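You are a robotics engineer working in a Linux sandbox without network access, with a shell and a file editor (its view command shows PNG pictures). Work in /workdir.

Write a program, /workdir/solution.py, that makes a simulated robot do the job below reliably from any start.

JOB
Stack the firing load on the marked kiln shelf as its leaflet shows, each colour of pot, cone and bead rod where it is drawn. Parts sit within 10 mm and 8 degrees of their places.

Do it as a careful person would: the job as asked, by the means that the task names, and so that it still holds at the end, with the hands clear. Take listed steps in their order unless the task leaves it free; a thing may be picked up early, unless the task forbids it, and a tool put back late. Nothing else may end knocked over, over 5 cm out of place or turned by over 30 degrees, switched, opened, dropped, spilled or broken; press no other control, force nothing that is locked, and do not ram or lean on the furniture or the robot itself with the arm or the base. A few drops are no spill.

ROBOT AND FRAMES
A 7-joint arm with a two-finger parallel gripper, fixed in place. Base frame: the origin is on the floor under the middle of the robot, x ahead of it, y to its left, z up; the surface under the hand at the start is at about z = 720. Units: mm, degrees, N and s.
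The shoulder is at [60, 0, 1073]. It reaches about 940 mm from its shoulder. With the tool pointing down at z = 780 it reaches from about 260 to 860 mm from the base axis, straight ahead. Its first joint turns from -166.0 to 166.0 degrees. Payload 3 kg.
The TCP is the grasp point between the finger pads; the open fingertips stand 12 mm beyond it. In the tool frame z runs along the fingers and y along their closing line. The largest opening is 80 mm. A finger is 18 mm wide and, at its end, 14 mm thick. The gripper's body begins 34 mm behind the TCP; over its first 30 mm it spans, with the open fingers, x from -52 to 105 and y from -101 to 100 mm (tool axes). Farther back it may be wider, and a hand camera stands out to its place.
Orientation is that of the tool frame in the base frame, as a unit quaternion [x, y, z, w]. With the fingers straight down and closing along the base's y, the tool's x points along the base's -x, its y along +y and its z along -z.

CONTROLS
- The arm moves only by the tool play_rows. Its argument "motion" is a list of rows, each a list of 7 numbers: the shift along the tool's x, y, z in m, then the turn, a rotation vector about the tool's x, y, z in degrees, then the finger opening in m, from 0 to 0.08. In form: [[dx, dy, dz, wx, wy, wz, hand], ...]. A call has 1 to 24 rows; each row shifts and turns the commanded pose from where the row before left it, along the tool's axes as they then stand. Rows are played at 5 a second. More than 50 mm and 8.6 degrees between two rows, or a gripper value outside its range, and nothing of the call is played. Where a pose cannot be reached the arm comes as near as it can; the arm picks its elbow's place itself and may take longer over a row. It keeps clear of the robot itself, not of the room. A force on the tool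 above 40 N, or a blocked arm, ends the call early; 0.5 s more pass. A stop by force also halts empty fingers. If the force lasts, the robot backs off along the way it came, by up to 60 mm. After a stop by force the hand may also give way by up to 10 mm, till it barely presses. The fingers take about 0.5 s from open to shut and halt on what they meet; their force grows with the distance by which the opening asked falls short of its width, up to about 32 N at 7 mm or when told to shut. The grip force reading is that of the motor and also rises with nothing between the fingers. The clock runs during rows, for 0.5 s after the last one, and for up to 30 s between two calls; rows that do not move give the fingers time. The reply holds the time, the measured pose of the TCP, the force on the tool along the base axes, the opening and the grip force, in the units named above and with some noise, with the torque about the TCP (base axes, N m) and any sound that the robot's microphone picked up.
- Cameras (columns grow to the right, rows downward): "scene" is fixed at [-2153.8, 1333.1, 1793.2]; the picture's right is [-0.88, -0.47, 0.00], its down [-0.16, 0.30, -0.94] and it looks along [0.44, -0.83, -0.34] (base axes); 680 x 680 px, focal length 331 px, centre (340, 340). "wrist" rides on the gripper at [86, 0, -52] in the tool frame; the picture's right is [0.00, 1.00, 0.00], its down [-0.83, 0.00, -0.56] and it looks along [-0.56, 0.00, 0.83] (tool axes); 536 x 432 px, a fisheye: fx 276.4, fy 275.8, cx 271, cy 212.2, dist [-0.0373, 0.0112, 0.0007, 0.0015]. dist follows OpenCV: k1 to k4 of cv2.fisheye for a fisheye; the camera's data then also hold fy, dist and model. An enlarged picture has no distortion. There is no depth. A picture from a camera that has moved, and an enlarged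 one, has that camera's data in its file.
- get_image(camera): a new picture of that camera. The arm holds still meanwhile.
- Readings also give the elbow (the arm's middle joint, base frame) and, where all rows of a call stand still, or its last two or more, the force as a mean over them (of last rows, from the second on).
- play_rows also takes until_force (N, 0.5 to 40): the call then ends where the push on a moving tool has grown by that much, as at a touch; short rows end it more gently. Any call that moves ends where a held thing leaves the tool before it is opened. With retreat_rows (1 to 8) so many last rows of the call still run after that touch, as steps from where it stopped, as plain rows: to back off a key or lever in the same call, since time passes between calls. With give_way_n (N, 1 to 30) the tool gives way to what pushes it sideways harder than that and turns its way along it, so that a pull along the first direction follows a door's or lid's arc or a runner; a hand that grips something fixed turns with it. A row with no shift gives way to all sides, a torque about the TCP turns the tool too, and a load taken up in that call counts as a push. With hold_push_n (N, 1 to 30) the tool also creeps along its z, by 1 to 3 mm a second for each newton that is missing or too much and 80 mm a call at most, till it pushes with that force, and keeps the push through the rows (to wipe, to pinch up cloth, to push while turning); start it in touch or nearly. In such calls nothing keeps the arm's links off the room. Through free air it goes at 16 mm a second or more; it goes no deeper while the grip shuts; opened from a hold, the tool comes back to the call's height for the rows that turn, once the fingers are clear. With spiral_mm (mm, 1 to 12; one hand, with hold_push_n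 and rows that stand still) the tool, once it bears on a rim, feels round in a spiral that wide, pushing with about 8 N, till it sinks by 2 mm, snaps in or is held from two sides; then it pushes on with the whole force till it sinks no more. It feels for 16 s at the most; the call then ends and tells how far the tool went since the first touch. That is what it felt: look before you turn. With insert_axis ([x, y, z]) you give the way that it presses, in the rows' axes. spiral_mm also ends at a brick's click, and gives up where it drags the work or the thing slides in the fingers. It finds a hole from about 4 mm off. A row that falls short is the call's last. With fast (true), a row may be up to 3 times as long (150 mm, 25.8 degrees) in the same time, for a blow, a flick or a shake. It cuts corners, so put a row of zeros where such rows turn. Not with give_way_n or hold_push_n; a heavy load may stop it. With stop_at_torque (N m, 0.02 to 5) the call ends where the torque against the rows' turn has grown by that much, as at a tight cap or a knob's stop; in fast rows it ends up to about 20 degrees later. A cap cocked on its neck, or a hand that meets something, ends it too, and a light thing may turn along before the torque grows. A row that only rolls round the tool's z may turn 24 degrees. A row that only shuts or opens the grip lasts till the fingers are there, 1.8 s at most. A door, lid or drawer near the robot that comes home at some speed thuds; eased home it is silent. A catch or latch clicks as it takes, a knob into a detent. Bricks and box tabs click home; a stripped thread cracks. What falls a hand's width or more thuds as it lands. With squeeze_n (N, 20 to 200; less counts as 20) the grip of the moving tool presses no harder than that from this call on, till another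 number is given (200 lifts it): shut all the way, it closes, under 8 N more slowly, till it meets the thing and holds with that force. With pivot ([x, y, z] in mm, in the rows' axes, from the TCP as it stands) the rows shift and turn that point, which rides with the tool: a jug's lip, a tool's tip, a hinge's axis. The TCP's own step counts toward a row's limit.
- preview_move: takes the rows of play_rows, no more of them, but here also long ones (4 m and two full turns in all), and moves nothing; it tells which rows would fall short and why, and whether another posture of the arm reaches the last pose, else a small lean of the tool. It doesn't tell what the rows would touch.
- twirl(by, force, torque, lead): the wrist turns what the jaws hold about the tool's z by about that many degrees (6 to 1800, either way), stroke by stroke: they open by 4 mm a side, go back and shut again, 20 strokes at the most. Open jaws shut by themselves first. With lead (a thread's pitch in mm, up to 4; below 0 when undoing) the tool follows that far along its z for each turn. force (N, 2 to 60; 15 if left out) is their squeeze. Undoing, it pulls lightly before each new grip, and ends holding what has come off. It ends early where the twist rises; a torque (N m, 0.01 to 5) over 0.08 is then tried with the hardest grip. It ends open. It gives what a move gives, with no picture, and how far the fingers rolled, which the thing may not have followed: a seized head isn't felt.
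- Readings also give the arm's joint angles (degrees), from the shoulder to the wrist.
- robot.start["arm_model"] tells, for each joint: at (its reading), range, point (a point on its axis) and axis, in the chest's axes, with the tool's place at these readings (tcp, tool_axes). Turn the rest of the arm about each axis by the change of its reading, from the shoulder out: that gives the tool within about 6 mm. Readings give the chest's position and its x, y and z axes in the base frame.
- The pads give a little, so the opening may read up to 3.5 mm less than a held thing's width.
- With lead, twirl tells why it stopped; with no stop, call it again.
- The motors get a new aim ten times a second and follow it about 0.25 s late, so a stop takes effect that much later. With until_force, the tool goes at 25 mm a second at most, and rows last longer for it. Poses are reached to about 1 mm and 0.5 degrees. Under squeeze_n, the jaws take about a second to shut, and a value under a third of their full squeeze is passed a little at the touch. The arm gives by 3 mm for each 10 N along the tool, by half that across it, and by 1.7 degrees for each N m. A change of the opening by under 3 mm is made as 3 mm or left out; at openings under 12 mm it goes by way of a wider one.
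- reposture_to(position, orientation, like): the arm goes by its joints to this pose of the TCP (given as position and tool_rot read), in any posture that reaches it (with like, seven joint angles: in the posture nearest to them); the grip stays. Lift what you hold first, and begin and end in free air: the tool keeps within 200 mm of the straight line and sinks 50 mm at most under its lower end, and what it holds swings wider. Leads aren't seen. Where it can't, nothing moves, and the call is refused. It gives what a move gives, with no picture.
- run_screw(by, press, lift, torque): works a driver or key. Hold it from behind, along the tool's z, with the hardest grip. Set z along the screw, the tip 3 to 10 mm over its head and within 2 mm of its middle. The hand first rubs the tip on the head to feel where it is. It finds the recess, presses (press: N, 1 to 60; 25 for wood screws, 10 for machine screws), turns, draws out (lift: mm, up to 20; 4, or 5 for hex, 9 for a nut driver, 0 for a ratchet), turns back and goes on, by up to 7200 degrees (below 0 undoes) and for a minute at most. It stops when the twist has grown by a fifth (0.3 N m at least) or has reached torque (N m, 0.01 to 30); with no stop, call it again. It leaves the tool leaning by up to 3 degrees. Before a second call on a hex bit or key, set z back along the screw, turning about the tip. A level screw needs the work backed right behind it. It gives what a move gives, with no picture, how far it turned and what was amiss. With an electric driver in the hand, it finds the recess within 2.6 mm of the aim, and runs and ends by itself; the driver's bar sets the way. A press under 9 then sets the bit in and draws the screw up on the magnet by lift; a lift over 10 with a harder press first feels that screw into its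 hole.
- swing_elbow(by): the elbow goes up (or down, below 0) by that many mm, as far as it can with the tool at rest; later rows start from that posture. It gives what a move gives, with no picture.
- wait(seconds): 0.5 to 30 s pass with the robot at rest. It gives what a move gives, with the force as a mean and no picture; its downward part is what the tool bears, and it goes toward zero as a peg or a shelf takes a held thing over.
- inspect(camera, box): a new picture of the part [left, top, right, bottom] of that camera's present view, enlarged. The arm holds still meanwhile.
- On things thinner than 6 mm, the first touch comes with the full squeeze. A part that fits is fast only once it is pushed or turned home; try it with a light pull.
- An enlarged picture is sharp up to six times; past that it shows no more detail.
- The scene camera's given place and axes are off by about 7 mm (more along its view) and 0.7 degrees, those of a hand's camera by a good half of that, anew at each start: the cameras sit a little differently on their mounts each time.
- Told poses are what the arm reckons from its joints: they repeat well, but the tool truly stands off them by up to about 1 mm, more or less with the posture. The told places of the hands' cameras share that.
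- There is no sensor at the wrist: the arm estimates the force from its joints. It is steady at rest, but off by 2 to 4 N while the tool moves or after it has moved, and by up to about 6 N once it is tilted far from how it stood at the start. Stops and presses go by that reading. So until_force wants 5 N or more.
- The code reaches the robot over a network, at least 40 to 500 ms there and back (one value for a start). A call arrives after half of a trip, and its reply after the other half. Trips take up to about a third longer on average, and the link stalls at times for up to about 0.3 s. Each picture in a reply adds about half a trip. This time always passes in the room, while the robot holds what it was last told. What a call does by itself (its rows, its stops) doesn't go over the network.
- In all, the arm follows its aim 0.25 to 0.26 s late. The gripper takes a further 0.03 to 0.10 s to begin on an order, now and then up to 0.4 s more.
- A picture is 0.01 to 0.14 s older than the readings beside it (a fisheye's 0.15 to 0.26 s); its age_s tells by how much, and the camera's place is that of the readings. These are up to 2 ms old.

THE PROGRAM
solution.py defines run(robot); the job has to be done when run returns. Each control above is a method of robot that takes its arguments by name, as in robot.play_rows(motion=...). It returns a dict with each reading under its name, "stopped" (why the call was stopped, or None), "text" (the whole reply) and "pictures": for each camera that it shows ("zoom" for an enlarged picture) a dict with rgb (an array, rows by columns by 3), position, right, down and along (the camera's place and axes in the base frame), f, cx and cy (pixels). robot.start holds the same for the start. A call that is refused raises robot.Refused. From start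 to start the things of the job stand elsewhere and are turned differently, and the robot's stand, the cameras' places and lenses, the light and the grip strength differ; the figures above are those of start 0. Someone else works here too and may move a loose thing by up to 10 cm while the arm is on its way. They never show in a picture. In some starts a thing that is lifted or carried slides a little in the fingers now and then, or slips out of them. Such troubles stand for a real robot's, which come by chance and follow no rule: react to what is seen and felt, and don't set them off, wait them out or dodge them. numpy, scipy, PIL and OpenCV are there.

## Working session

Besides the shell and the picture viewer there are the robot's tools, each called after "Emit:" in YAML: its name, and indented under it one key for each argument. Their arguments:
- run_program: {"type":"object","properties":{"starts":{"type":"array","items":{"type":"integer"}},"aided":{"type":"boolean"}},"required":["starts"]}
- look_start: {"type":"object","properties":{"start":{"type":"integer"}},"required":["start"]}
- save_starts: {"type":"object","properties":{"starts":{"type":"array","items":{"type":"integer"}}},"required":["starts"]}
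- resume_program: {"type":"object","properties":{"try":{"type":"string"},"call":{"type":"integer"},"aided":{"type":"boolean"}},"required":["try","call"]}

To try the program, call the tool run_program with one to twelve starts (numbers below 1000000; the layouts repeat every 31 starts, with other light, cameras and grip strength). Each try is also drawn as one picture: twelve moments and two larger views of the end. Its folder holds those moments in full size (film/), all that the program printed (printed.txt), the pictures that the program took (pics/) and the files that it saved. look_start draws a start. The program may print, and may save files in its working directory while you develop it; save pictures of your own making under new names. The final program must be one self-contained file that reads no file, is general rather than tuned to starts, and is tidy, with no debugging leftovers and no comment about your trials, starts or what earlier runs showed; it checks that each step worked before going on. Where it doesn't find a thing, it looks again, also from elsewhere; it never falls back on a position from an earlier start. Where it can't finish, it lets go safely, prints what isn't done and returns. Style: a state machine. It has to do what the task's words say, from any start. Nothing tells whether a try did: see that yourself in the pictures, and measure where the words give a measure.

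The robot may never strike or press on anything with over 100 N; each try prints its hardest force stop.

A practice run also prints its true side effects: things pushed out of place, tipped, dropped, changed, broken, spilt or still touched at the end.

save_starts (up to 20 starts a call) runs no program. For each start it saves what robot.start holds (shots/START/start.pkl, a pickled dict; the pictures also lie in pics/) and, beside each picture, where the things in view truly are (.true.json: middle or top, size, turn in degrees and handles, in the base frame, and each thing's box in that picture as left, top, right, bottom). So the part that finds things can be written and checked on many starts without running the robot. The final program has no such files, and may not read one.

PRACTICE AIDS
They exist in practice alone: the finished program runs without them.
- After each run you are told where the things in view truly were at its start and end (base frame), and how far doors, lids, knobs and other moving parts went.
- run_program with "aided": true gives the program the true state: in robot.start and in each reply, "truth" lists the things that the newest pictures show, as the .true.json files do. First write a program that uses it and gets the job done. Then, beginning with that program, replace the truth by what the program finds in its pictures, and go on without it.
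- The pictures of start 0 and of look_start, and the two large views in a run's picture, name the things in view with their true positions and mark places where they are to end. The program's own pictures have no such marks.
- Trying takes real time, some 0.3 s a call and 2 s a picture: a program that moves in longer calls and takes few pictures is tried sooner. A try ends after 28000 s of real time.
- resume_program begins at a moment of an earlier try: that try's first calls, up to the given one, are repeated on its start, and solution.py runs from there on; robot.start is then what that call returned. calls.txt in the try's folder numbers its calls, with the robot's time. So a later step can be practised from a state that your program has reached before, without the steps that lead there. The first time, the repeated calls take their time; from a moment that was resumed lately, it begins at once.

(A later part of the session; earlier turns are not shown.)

View /workdir/dev/v.png

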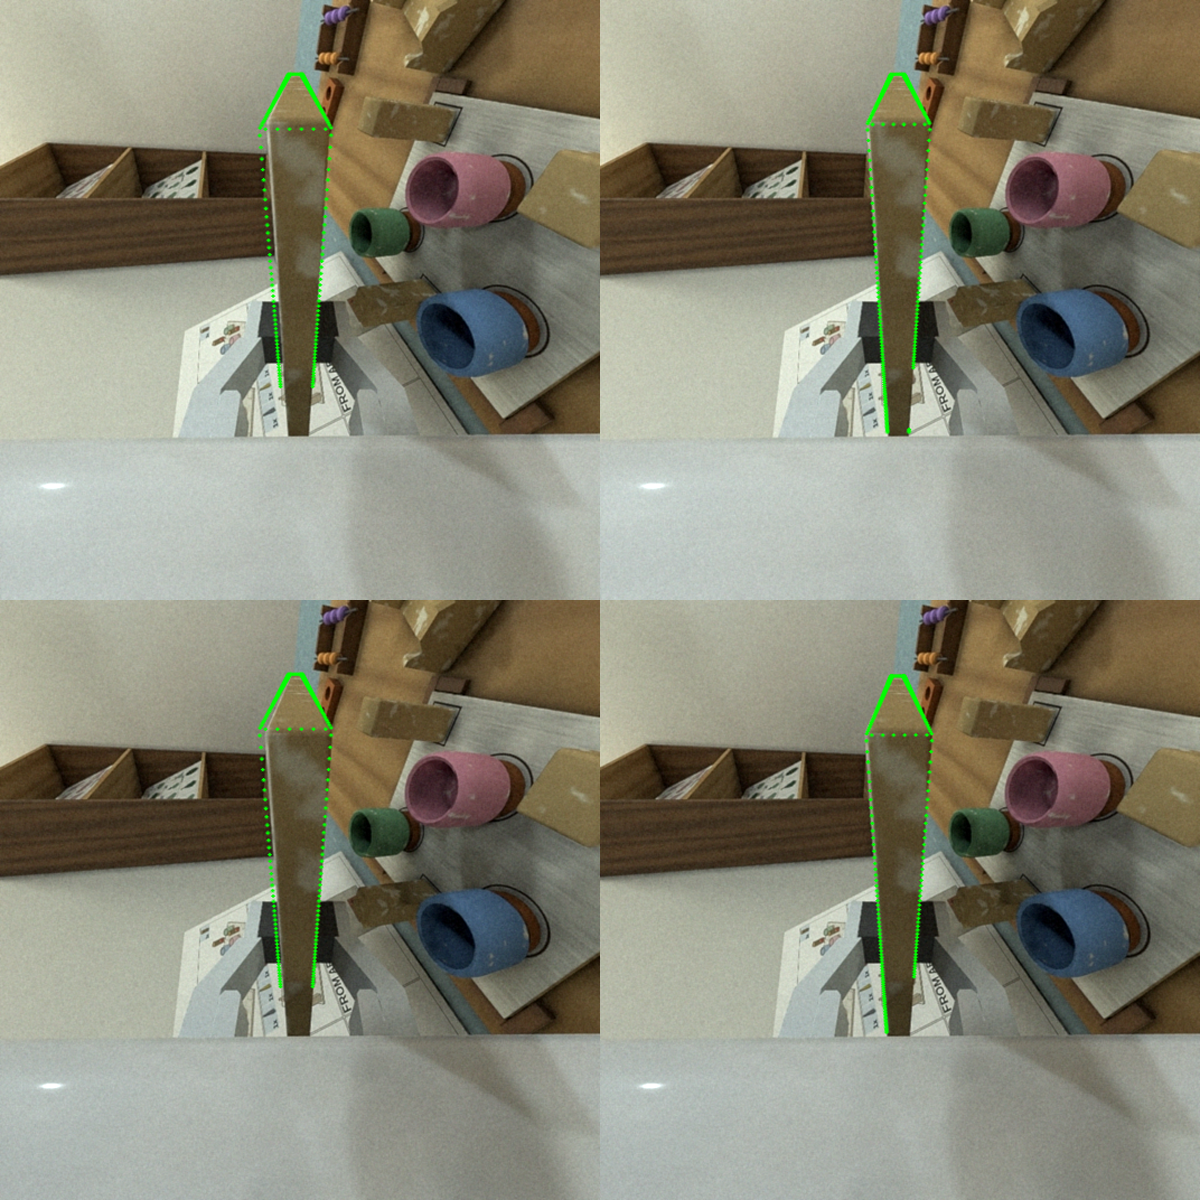

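```bash
cd /workdir && ls && ls runs | tail -20 && wc -l src/*.py
```

```text
__pycache__
dev
pics
runs
shots
solution.py
src
start0
010_start195
010_start229
010_start263
010_start32
010_start64
010_start96
011_start1
012_start1
013_start0
013_start2
013_start3
013_start4
014_start0
014_start2
014_start3
014_start5
014_start6
014_start7
014_start8
014_start9
   94 src/00_head.py
  150 src/10_shapes.py
   88 src/15_kinds.py
  163 src/20_view.py
   56 src/25_fit.py
   76 src/30_shelf.py
  169 src/40_bench.py
  102 src/45_leaflet.py
  171 src/50_arm.py
  188 src/60_plan.py
  570 src/70_job.py
 1827 total
```

```bash
cd /workdir && ls runs/014_start3 runs/014_start3/film && sed -n 290,345p runs/014_start3/calls.txt | cut -c1-260
```

```text
runs/014_start3:
calls.txt
dbg.pkl
film
film.png
log.txt
pics
printed.txt
solution.py

runs/014_start3/film:
00_0s.png
01_27s.png
02_51s.png
03_100s.png
04_126s.png
05_159s.png
06_199s.png
07_249s.png
08_312s.png
09_430s.png
10_540s.png
11_670s.png
290 384.4 s wait
291 384.5 s inspect
292 387.4 s reposture_to
293 388.5 s wait
294 388.6 s inspect
295 391.8 s reposture_to
296 392.9 s wait
297 392.9 s inspect
298 395.7 s reposture_to
299 396.8 s wait
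300 396.9 s inspect
301 398.4 s play_rows
302 400.6 s play_rows
303 402.4 s play_rows
304 403.8 s play_rows
305 405.1 s play_rows
306 406.9 s play_rows
307 408.1 s play_rows
308 409.6 s play_rows
309 412.1 s reposture_to
310 413.1 s wait
311 413.2 s get_image
312 415.8 s reposture_to
313 416.8 s wait
314 416.9 s get_image
315 418.8 s reposture_to
316 419.9 s wait
317 419.9 s get_image
318 422.4 s reposture_to
319 423.4 s wait
320 423.5 s get_image
321 425.7 s reposture_to
322 426.8 s wait
323 426.8 s get_image
324 428.8 s reposture_to
325 429.9 s wait
326 429.9 s get_image
327 441.9 s reposture_to
328 442.9 s wait
329 443.0 s inspect
330 446.1 s reposture_to
331 447.2 s wait
332 447.3 s inspect
333 449.9 s reposture_to
334 451.7 s play_rows
335 452.9 s play_rows
336 456.2 s reposture_to
337 457.3 s wait
338 457.3 s get_image
339 460.2 s reposture_to
340 461.2 s wait
341 461.3 s get_image
342 463.6 s reposture_to
343 464.7 s wait
344 464.7 s get_image
345 466.8 s reposture_to
```

```bash
cd /workdir && cat src/00_head.py src/10_shapes.py src/15_kinds.py
```

```text
"""Stack a firing load on the marked kiln shelf, as the leaflet behind it shows.

The hand camera finds the marked shelf, is calibrated on its marks, reads the leaflet and surveys
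the bench. A state machine then takes the parts one by one in the leaflet's order: it measures the
part, plans a grasp that is clear of everything else, measures the part again in the fingers, sets
it down and checks where it came to rest. Lengths are in mm, angles in degrees, poses are 4 x 4.
"""
import collections
import contextlib
import functools
import itertools

import cv2
import numpy as np
from scipy.spatial import ConvexHull, cKDTree
from scipy.spatial.transform import Rotation

X, Y, Z = np.eye(3)


class Trouble(Exception):
    """A step did not work out; the state machine looks again and tries anew."""


# ---------------------------------------------------------------------------------- geometry

def unit(a):
    a = np.asarray(a, float)
    return a / (np.linalg.norm(a, axis=-1, keepdims=True) + 1e-12)


def turn(axis, degrees):
    return Rotation.from_rotvec(unit(axis) * degrees, degrees=True).as_matrix()


def turn_vector(R):
    return Rotation.from_matrix(R[:3, :3]).as_rotvec(degrees=True)


def pose(position=(0, 0, 0), R=None):
    T = np.eye(4)
    T[:3, 3] = position
    if R is not None:
        T[:3, :3] = R
    return T


def flat(x, y, z, yaw=0.0):
    return pose((x, y, z), turn(Z, yaw))


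def invert(T):
    return pose(-T[:3, :3].T @ T[:3, 3], T[:3, :3].T)


def apply(T, points):
    return np.asarray(points, float) @ T[:3, :3].T + T[:3, 3]


def shifted(T, step):
    return pose(T[:3, 3] + step, T[:3, :3])


def nudged(T, step):
    """T shifted by step[:3] and turned about its own origin by step[3:], along the outer axes."""
    return pose(T[:3, 3] + step[:3], Rotation.from_rotvec(step[3:], degrees=True).as_matrix() @ T[:3, :3])


def difference(A, B):
    """The step that takes A to B."""
    return np.r_[B[:3, 3] - A[:3, 3], turn_vector(B[:3, :3] @ A[:3, :3].T)]


def between(A, B, share):
    return nudged(A, difference(A, B) * share)


def distance(A, B):
    return float(np.linalg.norm(A[:3, 3] - B[:3, 3]))


def angle(a, b):
    return float(np.degrees(np.arccos(np.clip(unit(a) @ unit(b), -1, 1))))


def bearing(v):
    return float(np.degrees(np.arctan2(v[1], v[0])))


def tool_axes(heading, pitch=0.0):
    """Fingers down, then tipped by pitch toward the heading; the camera looks along the heading."""
    return turn(Z, heading) @ turn(Y, 180 - pitch)


# ---------------------------------------------------------------------------------- shapes

def ring(radius, count, centre=(0, 0, 0), phase=0.0):
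    t = np.radians(phase) + np.arange(count) * 2 * np.pi / count
    return np.stack([radius * np.cos(t), radius * np.sin(t), 0 * t], 1) + centre


class Solid:
    """A convex body: its faces' planes, points along its edges and points all over its skin."""

    def __init__(self, corners, spacing=3.0):
        self.corners = np.array(corners, float)
        hull = ConvexHull(self.corners)
        self.planes = np.unique(hull.equations.round(4), axis=0)
        self.triangles = self.corners[hull.simplices]
        self.spacing = spacing
        edges = []
        for i, j in ((i, j) for i, row in enumerate(hull.neighbors) for j in row if j > i):
            one, other = hull.equations[[i, j], :3]
            if one @ other < 0.9999:
                a, b = self.corners[np.intersect1d(hull.simplices[i], hull.simplices[j])]
                count = max(1, round(np.linalg.norm(b - a) / spacing))
                edges += [(a + (b - a) * (k + 0.5) / count, unit(b - a), one, other) for k in range(count)]
        self.edges = np.array(edges)

    def gap(self, points):
        """About how far outside the points lie; negative inside."""
        return (points @ self.planes[:, :3].T + self.planes[:, 3]).max(-1)

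    def hides(self, points, eye, grown=0.0):
        """Which points have this body between them and the eye."""
        start = points @ self.planes[:, :3].T + self.planes[:, 3] - grown
        rate = (eye - points) @ self.planes[:, :3].T
        crossing = -start / np.where(np.abs(rate) < 1e-9, 1e-9, rate)
        enter = np.where(rate < -1e-9, crossing, 0).max(1)
        leave = np.where(rate >= -1e-9, crossing, 1).min(1)
        return np.maximum(enter, 0) < np.minimum(leave, 1)

    def skin(self):
        points = []
        for a, b, c in self.triangles:
            n = int(np.linalg.norm([b - a, c - a, c - b], axis=1).max() / self.spacing) + 1
            i, j = np.tril_indices(n + 1)
            points.append(a + np.outer(n - i, b - a) / n + np.outer(j, c - a) / n)
        points = np.vstack(points)
        return points[np.unique((points / self.spacing).round(), axis=0, return_index=True)[1]]


def box(xs, ys, zs, spacing=3.0):
    return Solid(list(itertools.product(xs, ys, zs)), spacing)


def lathe(profile, count=32, phase=0.0, place=np.eye(4), spacing=3.0):
    """A body turned about z from (radius, height) pairs."""
    return Solid(apply(place, np.vstack([ring(r, count, (0, 0, z), phase) for r, z in profile])), spacing)


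def rim(radius, centre):
    """The edge of a round hole in a level face."""
    spokes = ring(1, int(2 * radius))
    return np.stack([spokes * radius + centre, np.cross(Z, spokes), 0 * spokes + Z, -spokes], 1)


class Shape:
    """A thing made of convex bodies. Its origin is the middle of its foot.

    The first so many bodies are painted in the thing's colour; the others are metal."""

    printed = False

    def __init__(self, solids, rims=(), painted=None):
        self.solids, self.painted = solids, solids[:painted]
        self.corners = np.vstack([s.corners for s in solids])
        self.middle = np.r_[self.corners[:, :2].mean(0), (self.corners[:, 2].min() + self.corners[:, 2].max()) / 2]
        self.radius = np.linalg.norm(self.corners - self.middle, axis=1).max()
        self.edges = np.vstack([s.edges[self._outside(s.edges[:, 0], s)] for s in solids] + list(rims))
        self.skin = np.vstack([s.skin() for s in solids])
        core = np.vstack([0.7 * s.skin() + 0.3 * s.corners.mean(0) for s in self.painted])
        self.core = core[::1 + len(core) // 150]
        self.hull = Solid(self.corners, 50)

    def _outside(self, points, own):
        gaps = [s.gap(points) for s in self.solids if s is not own]
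        return np.min(gaps + [np.ones(len(points))], 0) > 0.05

    def outline(self, eye):
        """The edges that show from the eye: their points and directions, in the thing's frame."""
        points, tangents, one, other = self.edges.swapaxes(0, 1)
        sight = unit(eye - points)
        a, b = (sight * one).sum(1), (sight * other).sum(1)
        sharp = (one * other).sum(1) < 0.7
        shows = ((a > 0) != (b > 0)) | (sharp & (np.minimum(a, b) > 0.12))
        points, tangents = points[shows], tangents[shows]
        free = ~self.hides(points, eye, -0.3)
        return points[free], tangents[free]

    def hides(self, points, eye, grown):
        sight = unit(eye - points)
        near = np.linalg.norm(np.cross(self.middle - points, sight), axis=1) < self.radius + grown + 1
        hidden = np.zeros(len(points), bool)
        if near.any():
            hidden[near] = np.any([s.hides(points[near], eye, grown) for s in self.solids], 0)
        return hidden


def rack_solids():
    teeth = (((-28, 34), (-16, 34), (-22.5, 42), (-28, 42)), ((-16, 34), (16, 34), (9.5, 42), (-9.5, 42)),
             ((28, 34), (16, 34), (22.5, 42), (28, 42)))
    solids = [box((-52, 52), (-28, 28), (0, 8))]
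    for xs in ((-52, -45), (45, 52)):
        solids.append(box(xs, (-28, 28), (8, 34)))
        solids += [Solid([(x, y, z) for x in xs for y, z in tooth]) for tooth in teeth]
    return solids


def rod_solids():
    bead = ((3.8, -8), (7.5, -5), (7.5, 5), (3.8, 8))
    beads = [lathe(bead, 16, place=pose((x, 0, 7.5), turn(Y, 90))) for x in (-25, 0, 25)]
    return beads + [lathe(((1.6, -66), (1.6, 66)), 8, place=pose((0, 0, 7.5), turn(Y, 90)))]


@functools.cache
def hand_solids(opening):
    """The fingers and the body of the hand, in the tool frame."""
    finger = [(x, y, 12) for x in (-9, 9) for y in (0, 14)] + [(x, y, -34) for x in (-11, 11) for y in (0, 27)]
    return [Solid((np.array(finger) + (0, opening / 2, 0)) * (1, side, 1), 50) for side in (-1, 1)] + HAND_BODY


PALM = box((-13, 13), (-102, 106), (-126, -34), 50)
HAND_BODY = [box((-32, 32), (-102, 106), (-126, -34), 50), box((-53, 105), (-40, 40), (-107, -34), 50),
             box((-48, 48), (-92, 48), (-260, -107), 50)]

RINGS = {"left": (-54.0, 30.0), "right": (54.0, 30.0), "front": (0.0, -40.0)}
SQUARES = {"back": (0.0, 68.5), "right": (68.5, -68.5), "left": (-68.5, -68.5)}
RING_RADIUS, SQUARE_HALF = 22.5, 14.5
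HOLE_FLOOR, ROD_IN_NOTCH = 4.0, 29.5

STILT = Shape([lathe(((20, 0), (20, 10)))]
              + [lathe(((1.5, 10), (1.5, 12.5), (0.6, 15)), 6, place=pose(at)) for at in ring(13.5, 4)], painted=1)
POT = Shape([lathe(((21.4, 0), (23.6, 4.3), (24, 30), (22.6, 38)))], [rim(18.5, (0, 0, 38))])
POST = Shape([Solid([np.multiply(signs, np.add((11.3, 11.3, 33.8), 1.2 * face)) + 35 * Z
                     for signs in itertools.product((-1, 1), repeat=3) for face in (X, Y, Z)])])
SHELF = Shape([box((-90, 90), (-90, 90), (0, 9), 5)])
SHELF_CLOSE_UP = Shape([box((-90, 90), (-90, 90), (0, 9), 1.5)])
HOLDER = Shape([box((-50, 50), (-17, 17), (0, 16))], [rim(10.25, (x, 0, 16)) for x in (-32, 0, 32)])
RACK = Shape(rack_solids())
CONE = Shape([lathe(((9.55, 0), (3.4, 58)), 3, -90, spacing=1.5)])
ROD = Shape(rod_solids(), painted=3)


# ---------------------------------------------------------------------------------- kinds of parts

def spins(count, axis=Z, about=(0, 0, 0)):
    return [pose(about, turn(axis, 360 * k / count)) @ pose(-np.array(about)) for k in range(count)]


class Grip:
    """A way to hold a part: the tool's pose in the part's frame, and the width between the pads."""

    def __init__(self, tool, width, cost):
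        self.tool, self.width, self.cost = tool, width, cost


def grips_at(spot, headings, width, pitches, bite, cost=0.0):
    """Grips across a spot of a part, with the fingertips reaching so far beyond it."""
    grips = []
    for heading, pitch in itertools.product(headings, pitches):
        R = tool_axes(heading, pitch)
        grips.append(Grip(pose(spot + (bite - 12) * R[:, 2], R), width, cost))
    return grips


def low_grips(x, headings, width, pitches, clear, cost=0.0):
    """Grips on a flat part that keep the fingertips so far over its foot."""
    heights = clear + 10 * np.abs(np.sin(np.radians(pitches))) + 8 * np.cos(np.radians(pitches))
    return [grip for pitch, z in zip(pitches, heights) for grip in grips_at((x, 0, z), headings, width, [pitch], 8, cost)]


def repeated(grips, turns):
    return [Grip(T @ grip.tool, grip.width, grip.cost) for grip in grips for T in turns]


class Kind:
    """What all parts of one kind share.

    rests: the ways it may lie, each as its turn, the height at which to look for it and how high
    its foot stands over the ground; the first so many (usual) are looked for first.
    alike: the turns that leave it looking the same. guesses: yaws to try that a plan view can't tell."""

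    def __init__(self, name, shape, rests, usual, alike, grips, guesses=(0,)):
        self.name, self.shape, self.rests, self.usual = name, shape, rests, usual
        self.alike, self.guesses = alike, guesses
        self.grips = [grip for grip in grips
                      if min(body.gap(apply(invert(grip.tool), shape.skin)).min() for body in HAND_BODY) > 3]


UPRIGHT, ON_SIDE, OVERTURNED = np.eye(3), turn(X, 90), turn(X, 180)
ALL_ROUND, SQUARE_ON, ENDWAYS = range(0, 360, 15), range(0, 360, 90), (0, 180)
LEANS, STEEP_LEANS = (0, -12, 12, -24, 24, -36, 36), (0, -15, 15, -30, 30, -45, 45, -60, 60, -90, 90, -120, 120, 180)

KINDS = {kind.name: kind for kind in (
    Kind("shelf", SHELF, [(UPRIGHT, 9, 40), (UPRIGHT, 9, 0)], 1, spins(4), []),
    Kind("rack", RACK, [(UPRIGHT, 7, 0), (ON_SIDE, 50, 0), (OVERTURNED, 38, 0)], 1, spins(2),
         low_grips(0, ENDWAYS, 56, LEANS[:5], 2.5)
         + [grip for x in (-48.5, 48.5) for grip in grips_at((x, 0, 30), (90, 270), 7, STEEP_LEANS, 10, 25)]),
    Kind("holder", HOLDER, [(UPRIGHT, 13, 0), (ON_SIDE, 28, 0), (OVERTURNED, 13, 0)], 1, spins(2),
         [grip for x in (0, -20, 20) for clear in (3, 7, 10)
          for grip in low_grips(x, ENDWAYS, 34, STEEP_LEANS[:7], clear, abs(x) + (clear - 3) ** 2 / 3)]
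         + grips_at((0, 0, 9), ENDWAYS, 34, STEEP_LEANS[7:], 4)),
    Kind("pot", POT, [(UPRIGHT, 28, 0), (ON_SIDE, 26, 0), (OVERTURNED, 28, 0)], 1, spins(24),
         grips_at((0, 0, 21), ALL_ROUND, 47.5, STEEP_LEANS, 10)),
    Kind("post", POST, [(UPRIGHT, 58, 0), (ON_SIDE, 20, 0)], 2,
         [a @ b for a in spins(4) for b in spins(2, X, (0, 0, 35))],
         repeated(grips_at((0, 0, 57), SQUARE_ON, 25, (0, -15, 15, -30, 30, -75, 75, -90, 90), 8)
                  + grips_at((0, 0, 59), SQUARE_ON, 25, (-40, 40, -45, 45, -50, 50, -60, 60), 2),
                  spins(2, X, (0, 0, 35))), (0, 30, 60)),
    Kind("stilt", STILT, [(UPRIGHT, 8, 0), (OVERTURNED, 12, 0)], 1, spins(4),
         low_grips(0, ALL_ROUND, 40, LEANS, 2.3) + low_grips(0, ALL_ROUND, 40, LEANS[:5], 5, 15),
         (0, 15, 30, 45, 60, 75)),
    Kind("cone", CONE, [(UPRIGHT, 35, 0), (turn(X, -93), 5, 0)], 1, spins(3),
         repeated(grips_at((0, -1.3, 42), ENDWAYS, 8.8, LEANS, 8), spins(3)), (0, 30, 60, 90)),
    Kind("rod", ROD, [(UPRIGHT, 8, 13), (UPRIGHT, 8, 0)], 1,
         [a @ b for a in spins(2) for b in spins(24, X, (0, 0, 7.5))],
         repeated(grips_at((0, 0, 7.5), ENDWAYS, 14.6, LEANS[:5], 5), spins(24, X, (0, 0, 7.5)))))}


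class Thing:
    """A loose part that has been found."""

    def __init__(self, kind, colour, T):
        self.kind, self.colour, self.pose = kind, colour, T
        self.title = f"{colour} {kind.name}"

    @property
    def middle(self):
        return apply(self.pose, self.kind.shape.middle)
```

```bash
cd /workdir && cat src/50_arm.py src/60_plan.py
```

```text
# ---------------------------------------------------------------------------------- the arm

class Chain:
    """The arm's joints: where they put the tool, and which angles reach a pose."""

    def __init__(self, start):
        model, axes = start["arm_model"], np.array(start["chest axes"]).T
        chest = pose(start["chest position"], axes)
        self.at = np.array(model["at"])
        self.low, self.high = np.array(model["range"]).T + np.outer((1, -1), (7, 7, 7, 3, 7, 7, 7))
        self.points, self.axes = apply(chest, model["point"]), unit(np.array(model["axis"]) @ axes.T)
        tool_frame = Rotation.from_matrix(axes @ np.array(model["tool_axes"]).T).as_matrix()
        self.tool = pose(apply(chest, model["tcp"]), tool_frame)
        self.shoulder, elbow, wrist = self.points[[1, 3, 5]]
        self.stretch = np.linalg.norm(elbow - self.shoulder) + np.linalg.norm(wrist - elbow)
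        x, y, z = apply(invert(self.tool), wrist)
        self.wrist_back, self.wrist_aside = -z, np.hypot(x, y)

    def forward(self, joints):
        """The tool's pose, and a point on each joint's axis with that axis."""
        turns = Rotation.from_rotvec(self.axes * np.radians(joints - self.at)[:, None]).as_matrix()
        R, shift, points, axes = np.eye(3), np.zeros(3), np.zeros((7, 3)), np.zeros((7, 3))
        for i in range(7):
            points[i], axes[i] = R @ self.points[i] + shift, R @ self.axes[i]
            R = R @ turns[i]
            shift = points[i] - R @ self.points[i]
        return pose(shift, R) @ self.tool, points, axes

    def spare_reach(self, tools):
        """By how much the arm could stretch further at these poses."""
        along = tools[..., :3, 2]
        way = tools[..., :3, 3] - self.wrist_back * along - self.shoulder
        ahead = (way * along).sum(-1)
        return self.stretch - np.hypot(ahead, np.linalg.norm(np.cross(way, along), axis=-1) - self.wrist_aside)

    def eased(self, T):
        """The pose, moved away from the shoulder as far as the folded arm needs."""
        outward = unit((T[:3, 3] - self.shoulder) * (1, 1, 0))
        while self.stretch - self.spare_reach(T) < 235:
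            T = shifted(T, 3 * outward)
        return T

    def roll(self, tools):
        """About how far the last joint stands from the middle of its range at these poses."""
        way, side = tools[..., :2, 3] - self.shoulder[:2], tools[..., :2, 1]
        last = np.degrees(np.arctan2(way[..., 1], way[..., 0]) - np.arctan2(-side[..., 0], side[..., 1]))
        return (last - (self.low[6] + self.high[6]) / 2 + 180) % 360 - 180

    def solve(self, T, seed):
        """Angles near the seed that reach a pose with the elbow up and off the joints' stops, or None."""
        joints = np.array(seed, float)
        middle, half = (self.low + self.high) / 2, (self.high - self.low) / 2
        for k in range(60):
            tool, points, axes = self.forward(joints)
            error = difference(tool, T) * np.r_[[1 / 300] * 3, [np.pi / 180] * 3]
            size = np.linalg.norm(error)
            if k > 16 and size < 1e-3:
                return joints if abs(joints[2]) < 65 else None
            jacobian = np.vstack([np.cross(axes, tool[:3, 3] - points).T / 300, axes.T])
            inverse = jacobian.T @ np.linalg.inv(jacobian @ jacobian.T + (1e-4 + 0.02 * min(size, 1)) * np.eye(6))
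            wish = -0.45 * ((joints - middle) / half) ** 7
            wish[2] -= 0.15 * np.radians(joints[2])
            step = inverse @ error + (k < 16) * (wish - inverse @ (jacobian @ wish))
            step *= min(1, 0.5 / (np.abs(step).max() + 1e-9))
            joints = np.clip(joints + np.degrees(step), self.low, self.high)
        return None

    def posture(self, T):
        """The natural angles for a pose, or None."""
        if self.spare_reach(T) < 12:
            return None
        last = np.clip(self.roll(T) + (self.low[6] + self.high[6]) / 2, self.low[6], self.high[6])
        return self.solve(T, [bearing(T[:3, 3] - self.shoulder), 10, 0, 120, 0, 50, last])

    def forearm(self, joints):
        """The centres of balls, 62 mm in radius, that cover the wrist and the forearm."""
        _, points, axes = self.forward(joints)
        elbow, wrist = points[3], points[5]
        return np.array([wrist, wrist + 70 * axes[5], 0.75 * wrist + 0.25 * elbow + 50 * axes[5], (wrist + elbow) / 2])


class Arm:
    """The robot's controls, in terms of poses."""

    def __init__(self, robot):
        self.robot, self.reading = robot, dict(robot.start)
        self.chain, self.calibration = Chain(robot.start), Calibration()
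        self.width = 80.0
        self.lens = self._view(robot.start["pictures"]["wrist"])
        self.camera_in_tool = invert(self.tool) @ self.lens.told

    @property
    def tool(self):
        return pose(self.reading["position"], Rotation.from_quat(self.reading["tool_rot"]).as_matrix())

    @property
    def joints(self):
        return np.array(self.reading["joint angles"], float)

    @property
    def opening(self):
        return float(np.clip(self.reading["opening"], 0, 80))

    def _call(self, control, **arguments):
        try:
            reply = getattr(self.robot, control)(**arguments)
        except self.robot.Refused as refusal:
            raise Trouble(f"{control} was refused: {refusal}") from None
        self.reading.update(reply)
        return reply.get("stopped")

    def _view(self, picture):
        return View(picture, self.tool, self.opening, self.calibration)

    def follow(self, path, **how):
        """Play a list of (pose, opening); returns why the arm stopped short, or None."""
        rows, last = [], self.tool
        for T, self.width in path:
            step = invert(last) @ T
            rows.append([float(x) for x in (*step[:3, 3] / 1000, *turn_vector(step), self.width / 1000)])
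            last = T
        for first in range(0, len(rows), 24):
            if stopped := self._call("play_rows", motion=rows[first:first + 24], **how):
                return stopped
        return None

    def move(self, T, step=30.0, **how):
        """Go straight to a pose, so many mm a row; returns why the arm stopped short, or None."""
        start, change = self.tool, difference(self.tool, T)
        count = int(max(np.linalg.norm(change[:3]) / step, np.linalg.norm(change[3:]) / min(6, step / 2))) + 1
        return self.follow([(between(start, T, (k + 1) / count), self.width) for k in range(count)], **how)

    def go(self, T, step=30.0, **how):
        """Go straight to a pose, and get there."""
        if stopped := self.move(T, step, **how):
            raise Trouble(f"the arm stopped: {stopped}")
        if distance(self.tool, T) > 8:
            raise Trouble("the arm fell short of a pose")

    def swing(self, T, joints):
        """Go to a pose by the joints."""
        quaternion = Rotation.from_matrix(T[:3, :3]).as_quat().tolist()
        if stopped := self._call("reposture_to", position=T[:3, 3].tolist(), orientation=quaternion,
                                 like=joints.tolist()):
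            raise Trouble(f"the arm stopped: {stopped}")

    def set_fingers(self, width):
        if abs(width - self.width) > 0.1:
            self.follow([(self.tool, width)] * 3)

    def picture(self, point=None, radius=0.0):
        """A view of the hand camera at rest: the whole of it, or enlarged round a point."""
        self._call("wait", seconds=0.5)
        if point is None:
            self._call("get_image", camera="wrist")
            return self._view(self.reading["pictures"]["wrist"])
        camera = self.tool @ self.camera_in_tool @ self.calibration.mounting
        size = np.array(self.lens.rgb.shape[1::-1])
        half = np.clip(self.lens.focal[0] * np.arctan2(radius, np.linalg.norm(point - camera[:3, 3])), 46, 190)
        centre = np.clip(self.lens.project(point, camera), half, size - half)
        self._call("inspect", camera="wrist", box=[int(x) for x in (*(centre - half), *(centre + half))])
        return self._view(self.reading["pictures"]["zoom"])

    def viewpoint(self, target, heading, lean, away, aim):
        """The tool's pose at which the camera sees a target from so far away and so far off the vertical.

        aim is the angle between the line of sight and the fingers."""
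        R = tool_axes(heading, lean - aim)
        return pose(target - away * tool_axes(heading, lean)[:, 2] - R @ self.camera_in_tool[:3, 3], R)


# ---------------------------------------------------------------------------------- planning

HOVER = 60.0
MOST_TILT = 62.0


def backed(tool, by):
    return tool @ pose((0, 0, -by))


@functools.cache
def hand_skin(opening):
    """Points on the hand that may meet the ground, set 3 mm out sideways."""
    fingers = [Solid(finger.corners + 3 * np.sign(finger.corners - finger.corners.mean(0)) * (1, 1, 0), 7).skin()
               for finger in hand_solids(opening)[:2]]
    return np.vstack(fingers + [Solid(solid.corners, 25).skin() for solid in HAND_BODY])


class Space:
    """Tells how much room the hand, the arm and a carried part have among the things on the bench.

    Some things may be left out, and slots that are yet to be filled may be counted in."""

    def __init__(self, bench, chain, without=(), slots=()):
        self.bench, self.chain = bench, chain
        bodies = [(shape, T) for shape, T in bench.bodies(without) if shape not in (BOARD, SHELF)]
        clouds = [apply(T, shape.skin) for shape, T in bodies + [(slot.kind.shape, slot.pose) for slot in slots]]
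        self.cloud = np.vstack(clouds + [apply(bench.frame, BOARD.corners)[:1]])
        self.shelves = not any(thing.kind.shape is SHELF for thing in without)

    def over_ground(self, points):
        return float((points[:, 2] - self.bench.ground(points, self.shelves)).min())

    def near(self, T, middle, radius):
        """The points of things within a radius of a point, in the frame T in which that is given."""
        close = (np.abs(self.cloud - apply(T, middle)) < radius).all(1)
        return apply(invert(T), self.cloud[close])

    def hand_room(self, tool, opening):
        """The hand's gap to the things, up to 30 mm, and its height over the ground."""
        opening, points = round(opening), self.near(tool, (0, 0, -110), 200)
        points = points[(np.abs(points[:, :2]) < 135).all(1) & (points[:, 2] < 42)]
        gap = min(solid.gap(points).min(initial=30) for solid in hand_solids(opening))
        return gap, self.over_ground(apply(tool, hand_skin(opening)))

    def part_room(self, shape, T):
        points = self.near(T, shape.middle, shape.radius + 30)
        return min(solid.gap(points).min(initial=30) for solid in shape.solids)

    def arm_room(self, joints):
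        balls = self.chain.forearm(joints)
        gap = min(np.linalg.norm(self.cloud[::5] - ball, axis=1).min() for ball in balls)
        return min(gap, self.over_ground(balls)) - 62

    def tool_room(self, tool, opening, load=None):
        """The least room of the hand and of its load, which is given as (shape, pose in the hand)."""
        rooms = list(self.hand_room(tool, opening))
        if load:
            shape, T = load[0], tool @ load[1]
            rooms += [self.part_room(shape, T), self.over_ground(apply(T, shape.skin[::7]))]
        return min(rooms)

    def room(self, joints, opening, load=None):
        return min(self.arm_room(joints), self.tool_room(self.chain.forward(joints)[0], opening, load))

    def stance(self, tool, width, margins):
        """The cost of having the open fingers round a part and the opening to use, or None."""
        options = []
        way = [self.chain.eased(backed(tool, HOVER)), backed(tool, 22), self.chain.eased(shifted(tool, 40 * Z))]
        for k, margin in enumerate(margins):
            opening = min(width + margin, 80)
            gap, height = self.hand_room(tool, opening)
            if gap > 1.5 and height > 0.7:
                gap, height = np.min([self.hand_room(T, opening) for T in way] + [(gap, height)], 0)
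                options += [(max(0, 10 - gap) ** 2 / 4 + 4 * k, opening)] * bool(gap > 1.5 and height > 0.7)
            if options and gap >= 10:
                break
        joints = self.chain.posture(way[0]) if options else None
        for T in (way[1], way[2], tool):
            joints = None if joints is None else self.chain.solve(T, joints)
        if joints is None or self.arm_room(joints) < 8:
            return None
        cost, opening = min(options)
        return cost + (joints[2] / 20) ** 2, opening

    def awkwardness(self, tools):
        """A quick cost of tool poses: for their tilt, their roll and the arm's stretch."""
        tilt = np.degrees(np.arccos(np.clip(-tools[..., 2, 2], -1, 1)))
        spare = self.chain.spare_reach(tools)
        strain = np.maximum(50 - spare, 0) + np.maximum(260 - self.chain.stretch + spare, 0)
        cost = tilt ** 2 / 100 + (self.chain.roll(tools) / 75) ** 2 + (strain / 12) ** 2
        return np.where((tilt < MOST_TILT) & (spare > 15), cost, np.inf)


class Move:
    """How to take a part from where it is to a goal."""

    def __init__(self, cost, grip, pick_opening, goal, release_opening):
        self.cost, self.grip, self.goal = cost, grip, goal
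        self.pick_opening, self.release_opening = pick_opening, release_opening


def plan_move(space, thing, goals, held=None, there=None):
    """The cheapest move of a thing to one of the goals, or None.

    held is its grip if it is in the hand; there is the space at the goals if that is a narrower one."""
    kind, stances = thing.kind, {}
    grips = [held] if held else kind.grips
    in_part = np.array([grip.tool for grip in grips])
    picks = thing.pose @ in_part
    ends = (np.array(goals)[:, None] @ np.array(kind.alike)).reshape(-1, 4, 4)
    places = ends[:, None] @ in_part
    rough = space.awkwardness(places) + [grip.cost for grip in grips] + (0 if held else space.awkwardness(picks))
    if kind.shape is CONE:
        rough += np.array([angle(end[:3, 0], thing.pose[:3, 0]) / 5 for end in ends])[:, None]

    def stance(where, tool, width, margins):
        key = ((tool[:3] * (20, 20, 20, 1)).round() + 0.0).tobytes(), width, margins
        if key not in stances:
            stances[key] = where.stance(tool, width, margins)
        return stances[key]

    best = None
    for end, g in zip(*np.unravel_index(np.argsort(rough, axis=None), rough.shape)):
        if rough[end, g] >= (best.cost - 1 if best else np.inf) or len(stances) > 700:
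            break
        pick = (0, 0) if held else stance(space, picks[g], grips[g].width, (16, 10, 6))
        place = pick and stance(there or space, places[end, g], grips[g].width, (10, 6, 3.5))
        if place and (best is None or rough[end, g] + pick[0] + place[0] < best.cost):
            best = Move(rough[end, g] + pick[0] + place[0], grips[g], pick[1], ends[end], place[1])
    return best


def free_places(space, shape, rest, near):
    """Poses of a part on the board that are clear of things, of the load and of the plain shelf's way."""
    frame, turned = space.bench.frame, (shape.skin - shape.middle) @ rest.T
    foot = pose(-Z * turned[:, 2].min(), rest) @ pose(-shape.middle)
    cover = turned[np.unique((turned[:, :2] / 12).round(), axis=0, return_index=True)[1]]
    spots = np.array([(u, v, BOARD_TOP) for u in range(-375, 376, 15) for v in range(-190, 106, 15)], float)
    taken, yaws = cKDTree(apply(invert(frame), space.cloud[::2])[:, :2]), np.arange(0, 360, 30)
    costs = []
    for yaw in yaws:
        u, v, _ = (spots[:, None] + cover @ turn(Z, yaw).T).T
        inside = np.min([400 - np.abs(u), 165 - np.abs(v + 45), np.maximum(u - 110, -120 - v)], (0, 1))
        gaps = np.minimum(taken.query(np.stack([u, v], -1), distance_upper_bound=50)[0].min(0), 50)
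        costs.append(np.where((inside > 4) & (gaps > 14), -gaps, np.inf))
    in_room = apply(frame, spots)
    costs += np.linalg.norm(in_room - near, axis=1) / 15 + np.abs(np.linalg.norm(in_room[:, :2], axis=1) - 560) / 8
    places = []
    while len(places) < 60 and costs.min() < np.inf:
        i, k = np.unravel_index(costs.argmin(), costs.shape)
        places.append(frame @ flat(*spots[k], yaws[i]) @ foot)
        costs[i, np.linalg.norm(spots - spots[k], axis=1) < 50] = np.inf
    return places


def plan_parking(space, there, thing, held=None):
    """A move that sets a thing down on a free spot, standing if that can be done; or None."""
    for rest, _, raised in thing.kind.rests:
        goals = [] if raised else free_places(there, thing.kind.shape, rest, thing.middle)
        if goals and (move := plan_move(space, thing, goals, held, there)):
            return move
    return None


def plan_route(space, joints, opening, target, load=None):
    """The lowest clear way to a pose, as its two upper corners and the angles at the second; or None."""
    chain, level = space.chain, space.bench.frame[2, 3]
    tool, last = chain.forward(joints)[0], chain.posture(target)
    if last is None:
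        return None

    def rises_freely(low, high):
        needed = min(space.tool_room(low, opening, load), 4) - 2
        return all(space.tool_room(between(low, high, share), opening, load) > needed for share in (0.25, 0.5, 0.75))

    for height in level + np.array([0, 90, 120, 150, 180, 220, 260, 310, 370]):
        up, over = (chain.eased(shifted(T, Z * max(0, height - T[2, 3]))) for T in (tool, target))
        first = joints if distance(up, tool) < 1 else chain.solve(up, joints)
        second = chain.solve(over, last)
        if first is not None and second is not None:
            shares = np.linspace(0, 1, int(np.abs(second - first).max() / 3) + 3)
            if (all(space.room(first + share * (second - first), opening, load) > 18 for share in shares)
                    and rises_freely(tool, up) and rises_freely(target, over)):
                return up, over, second
    return None
```

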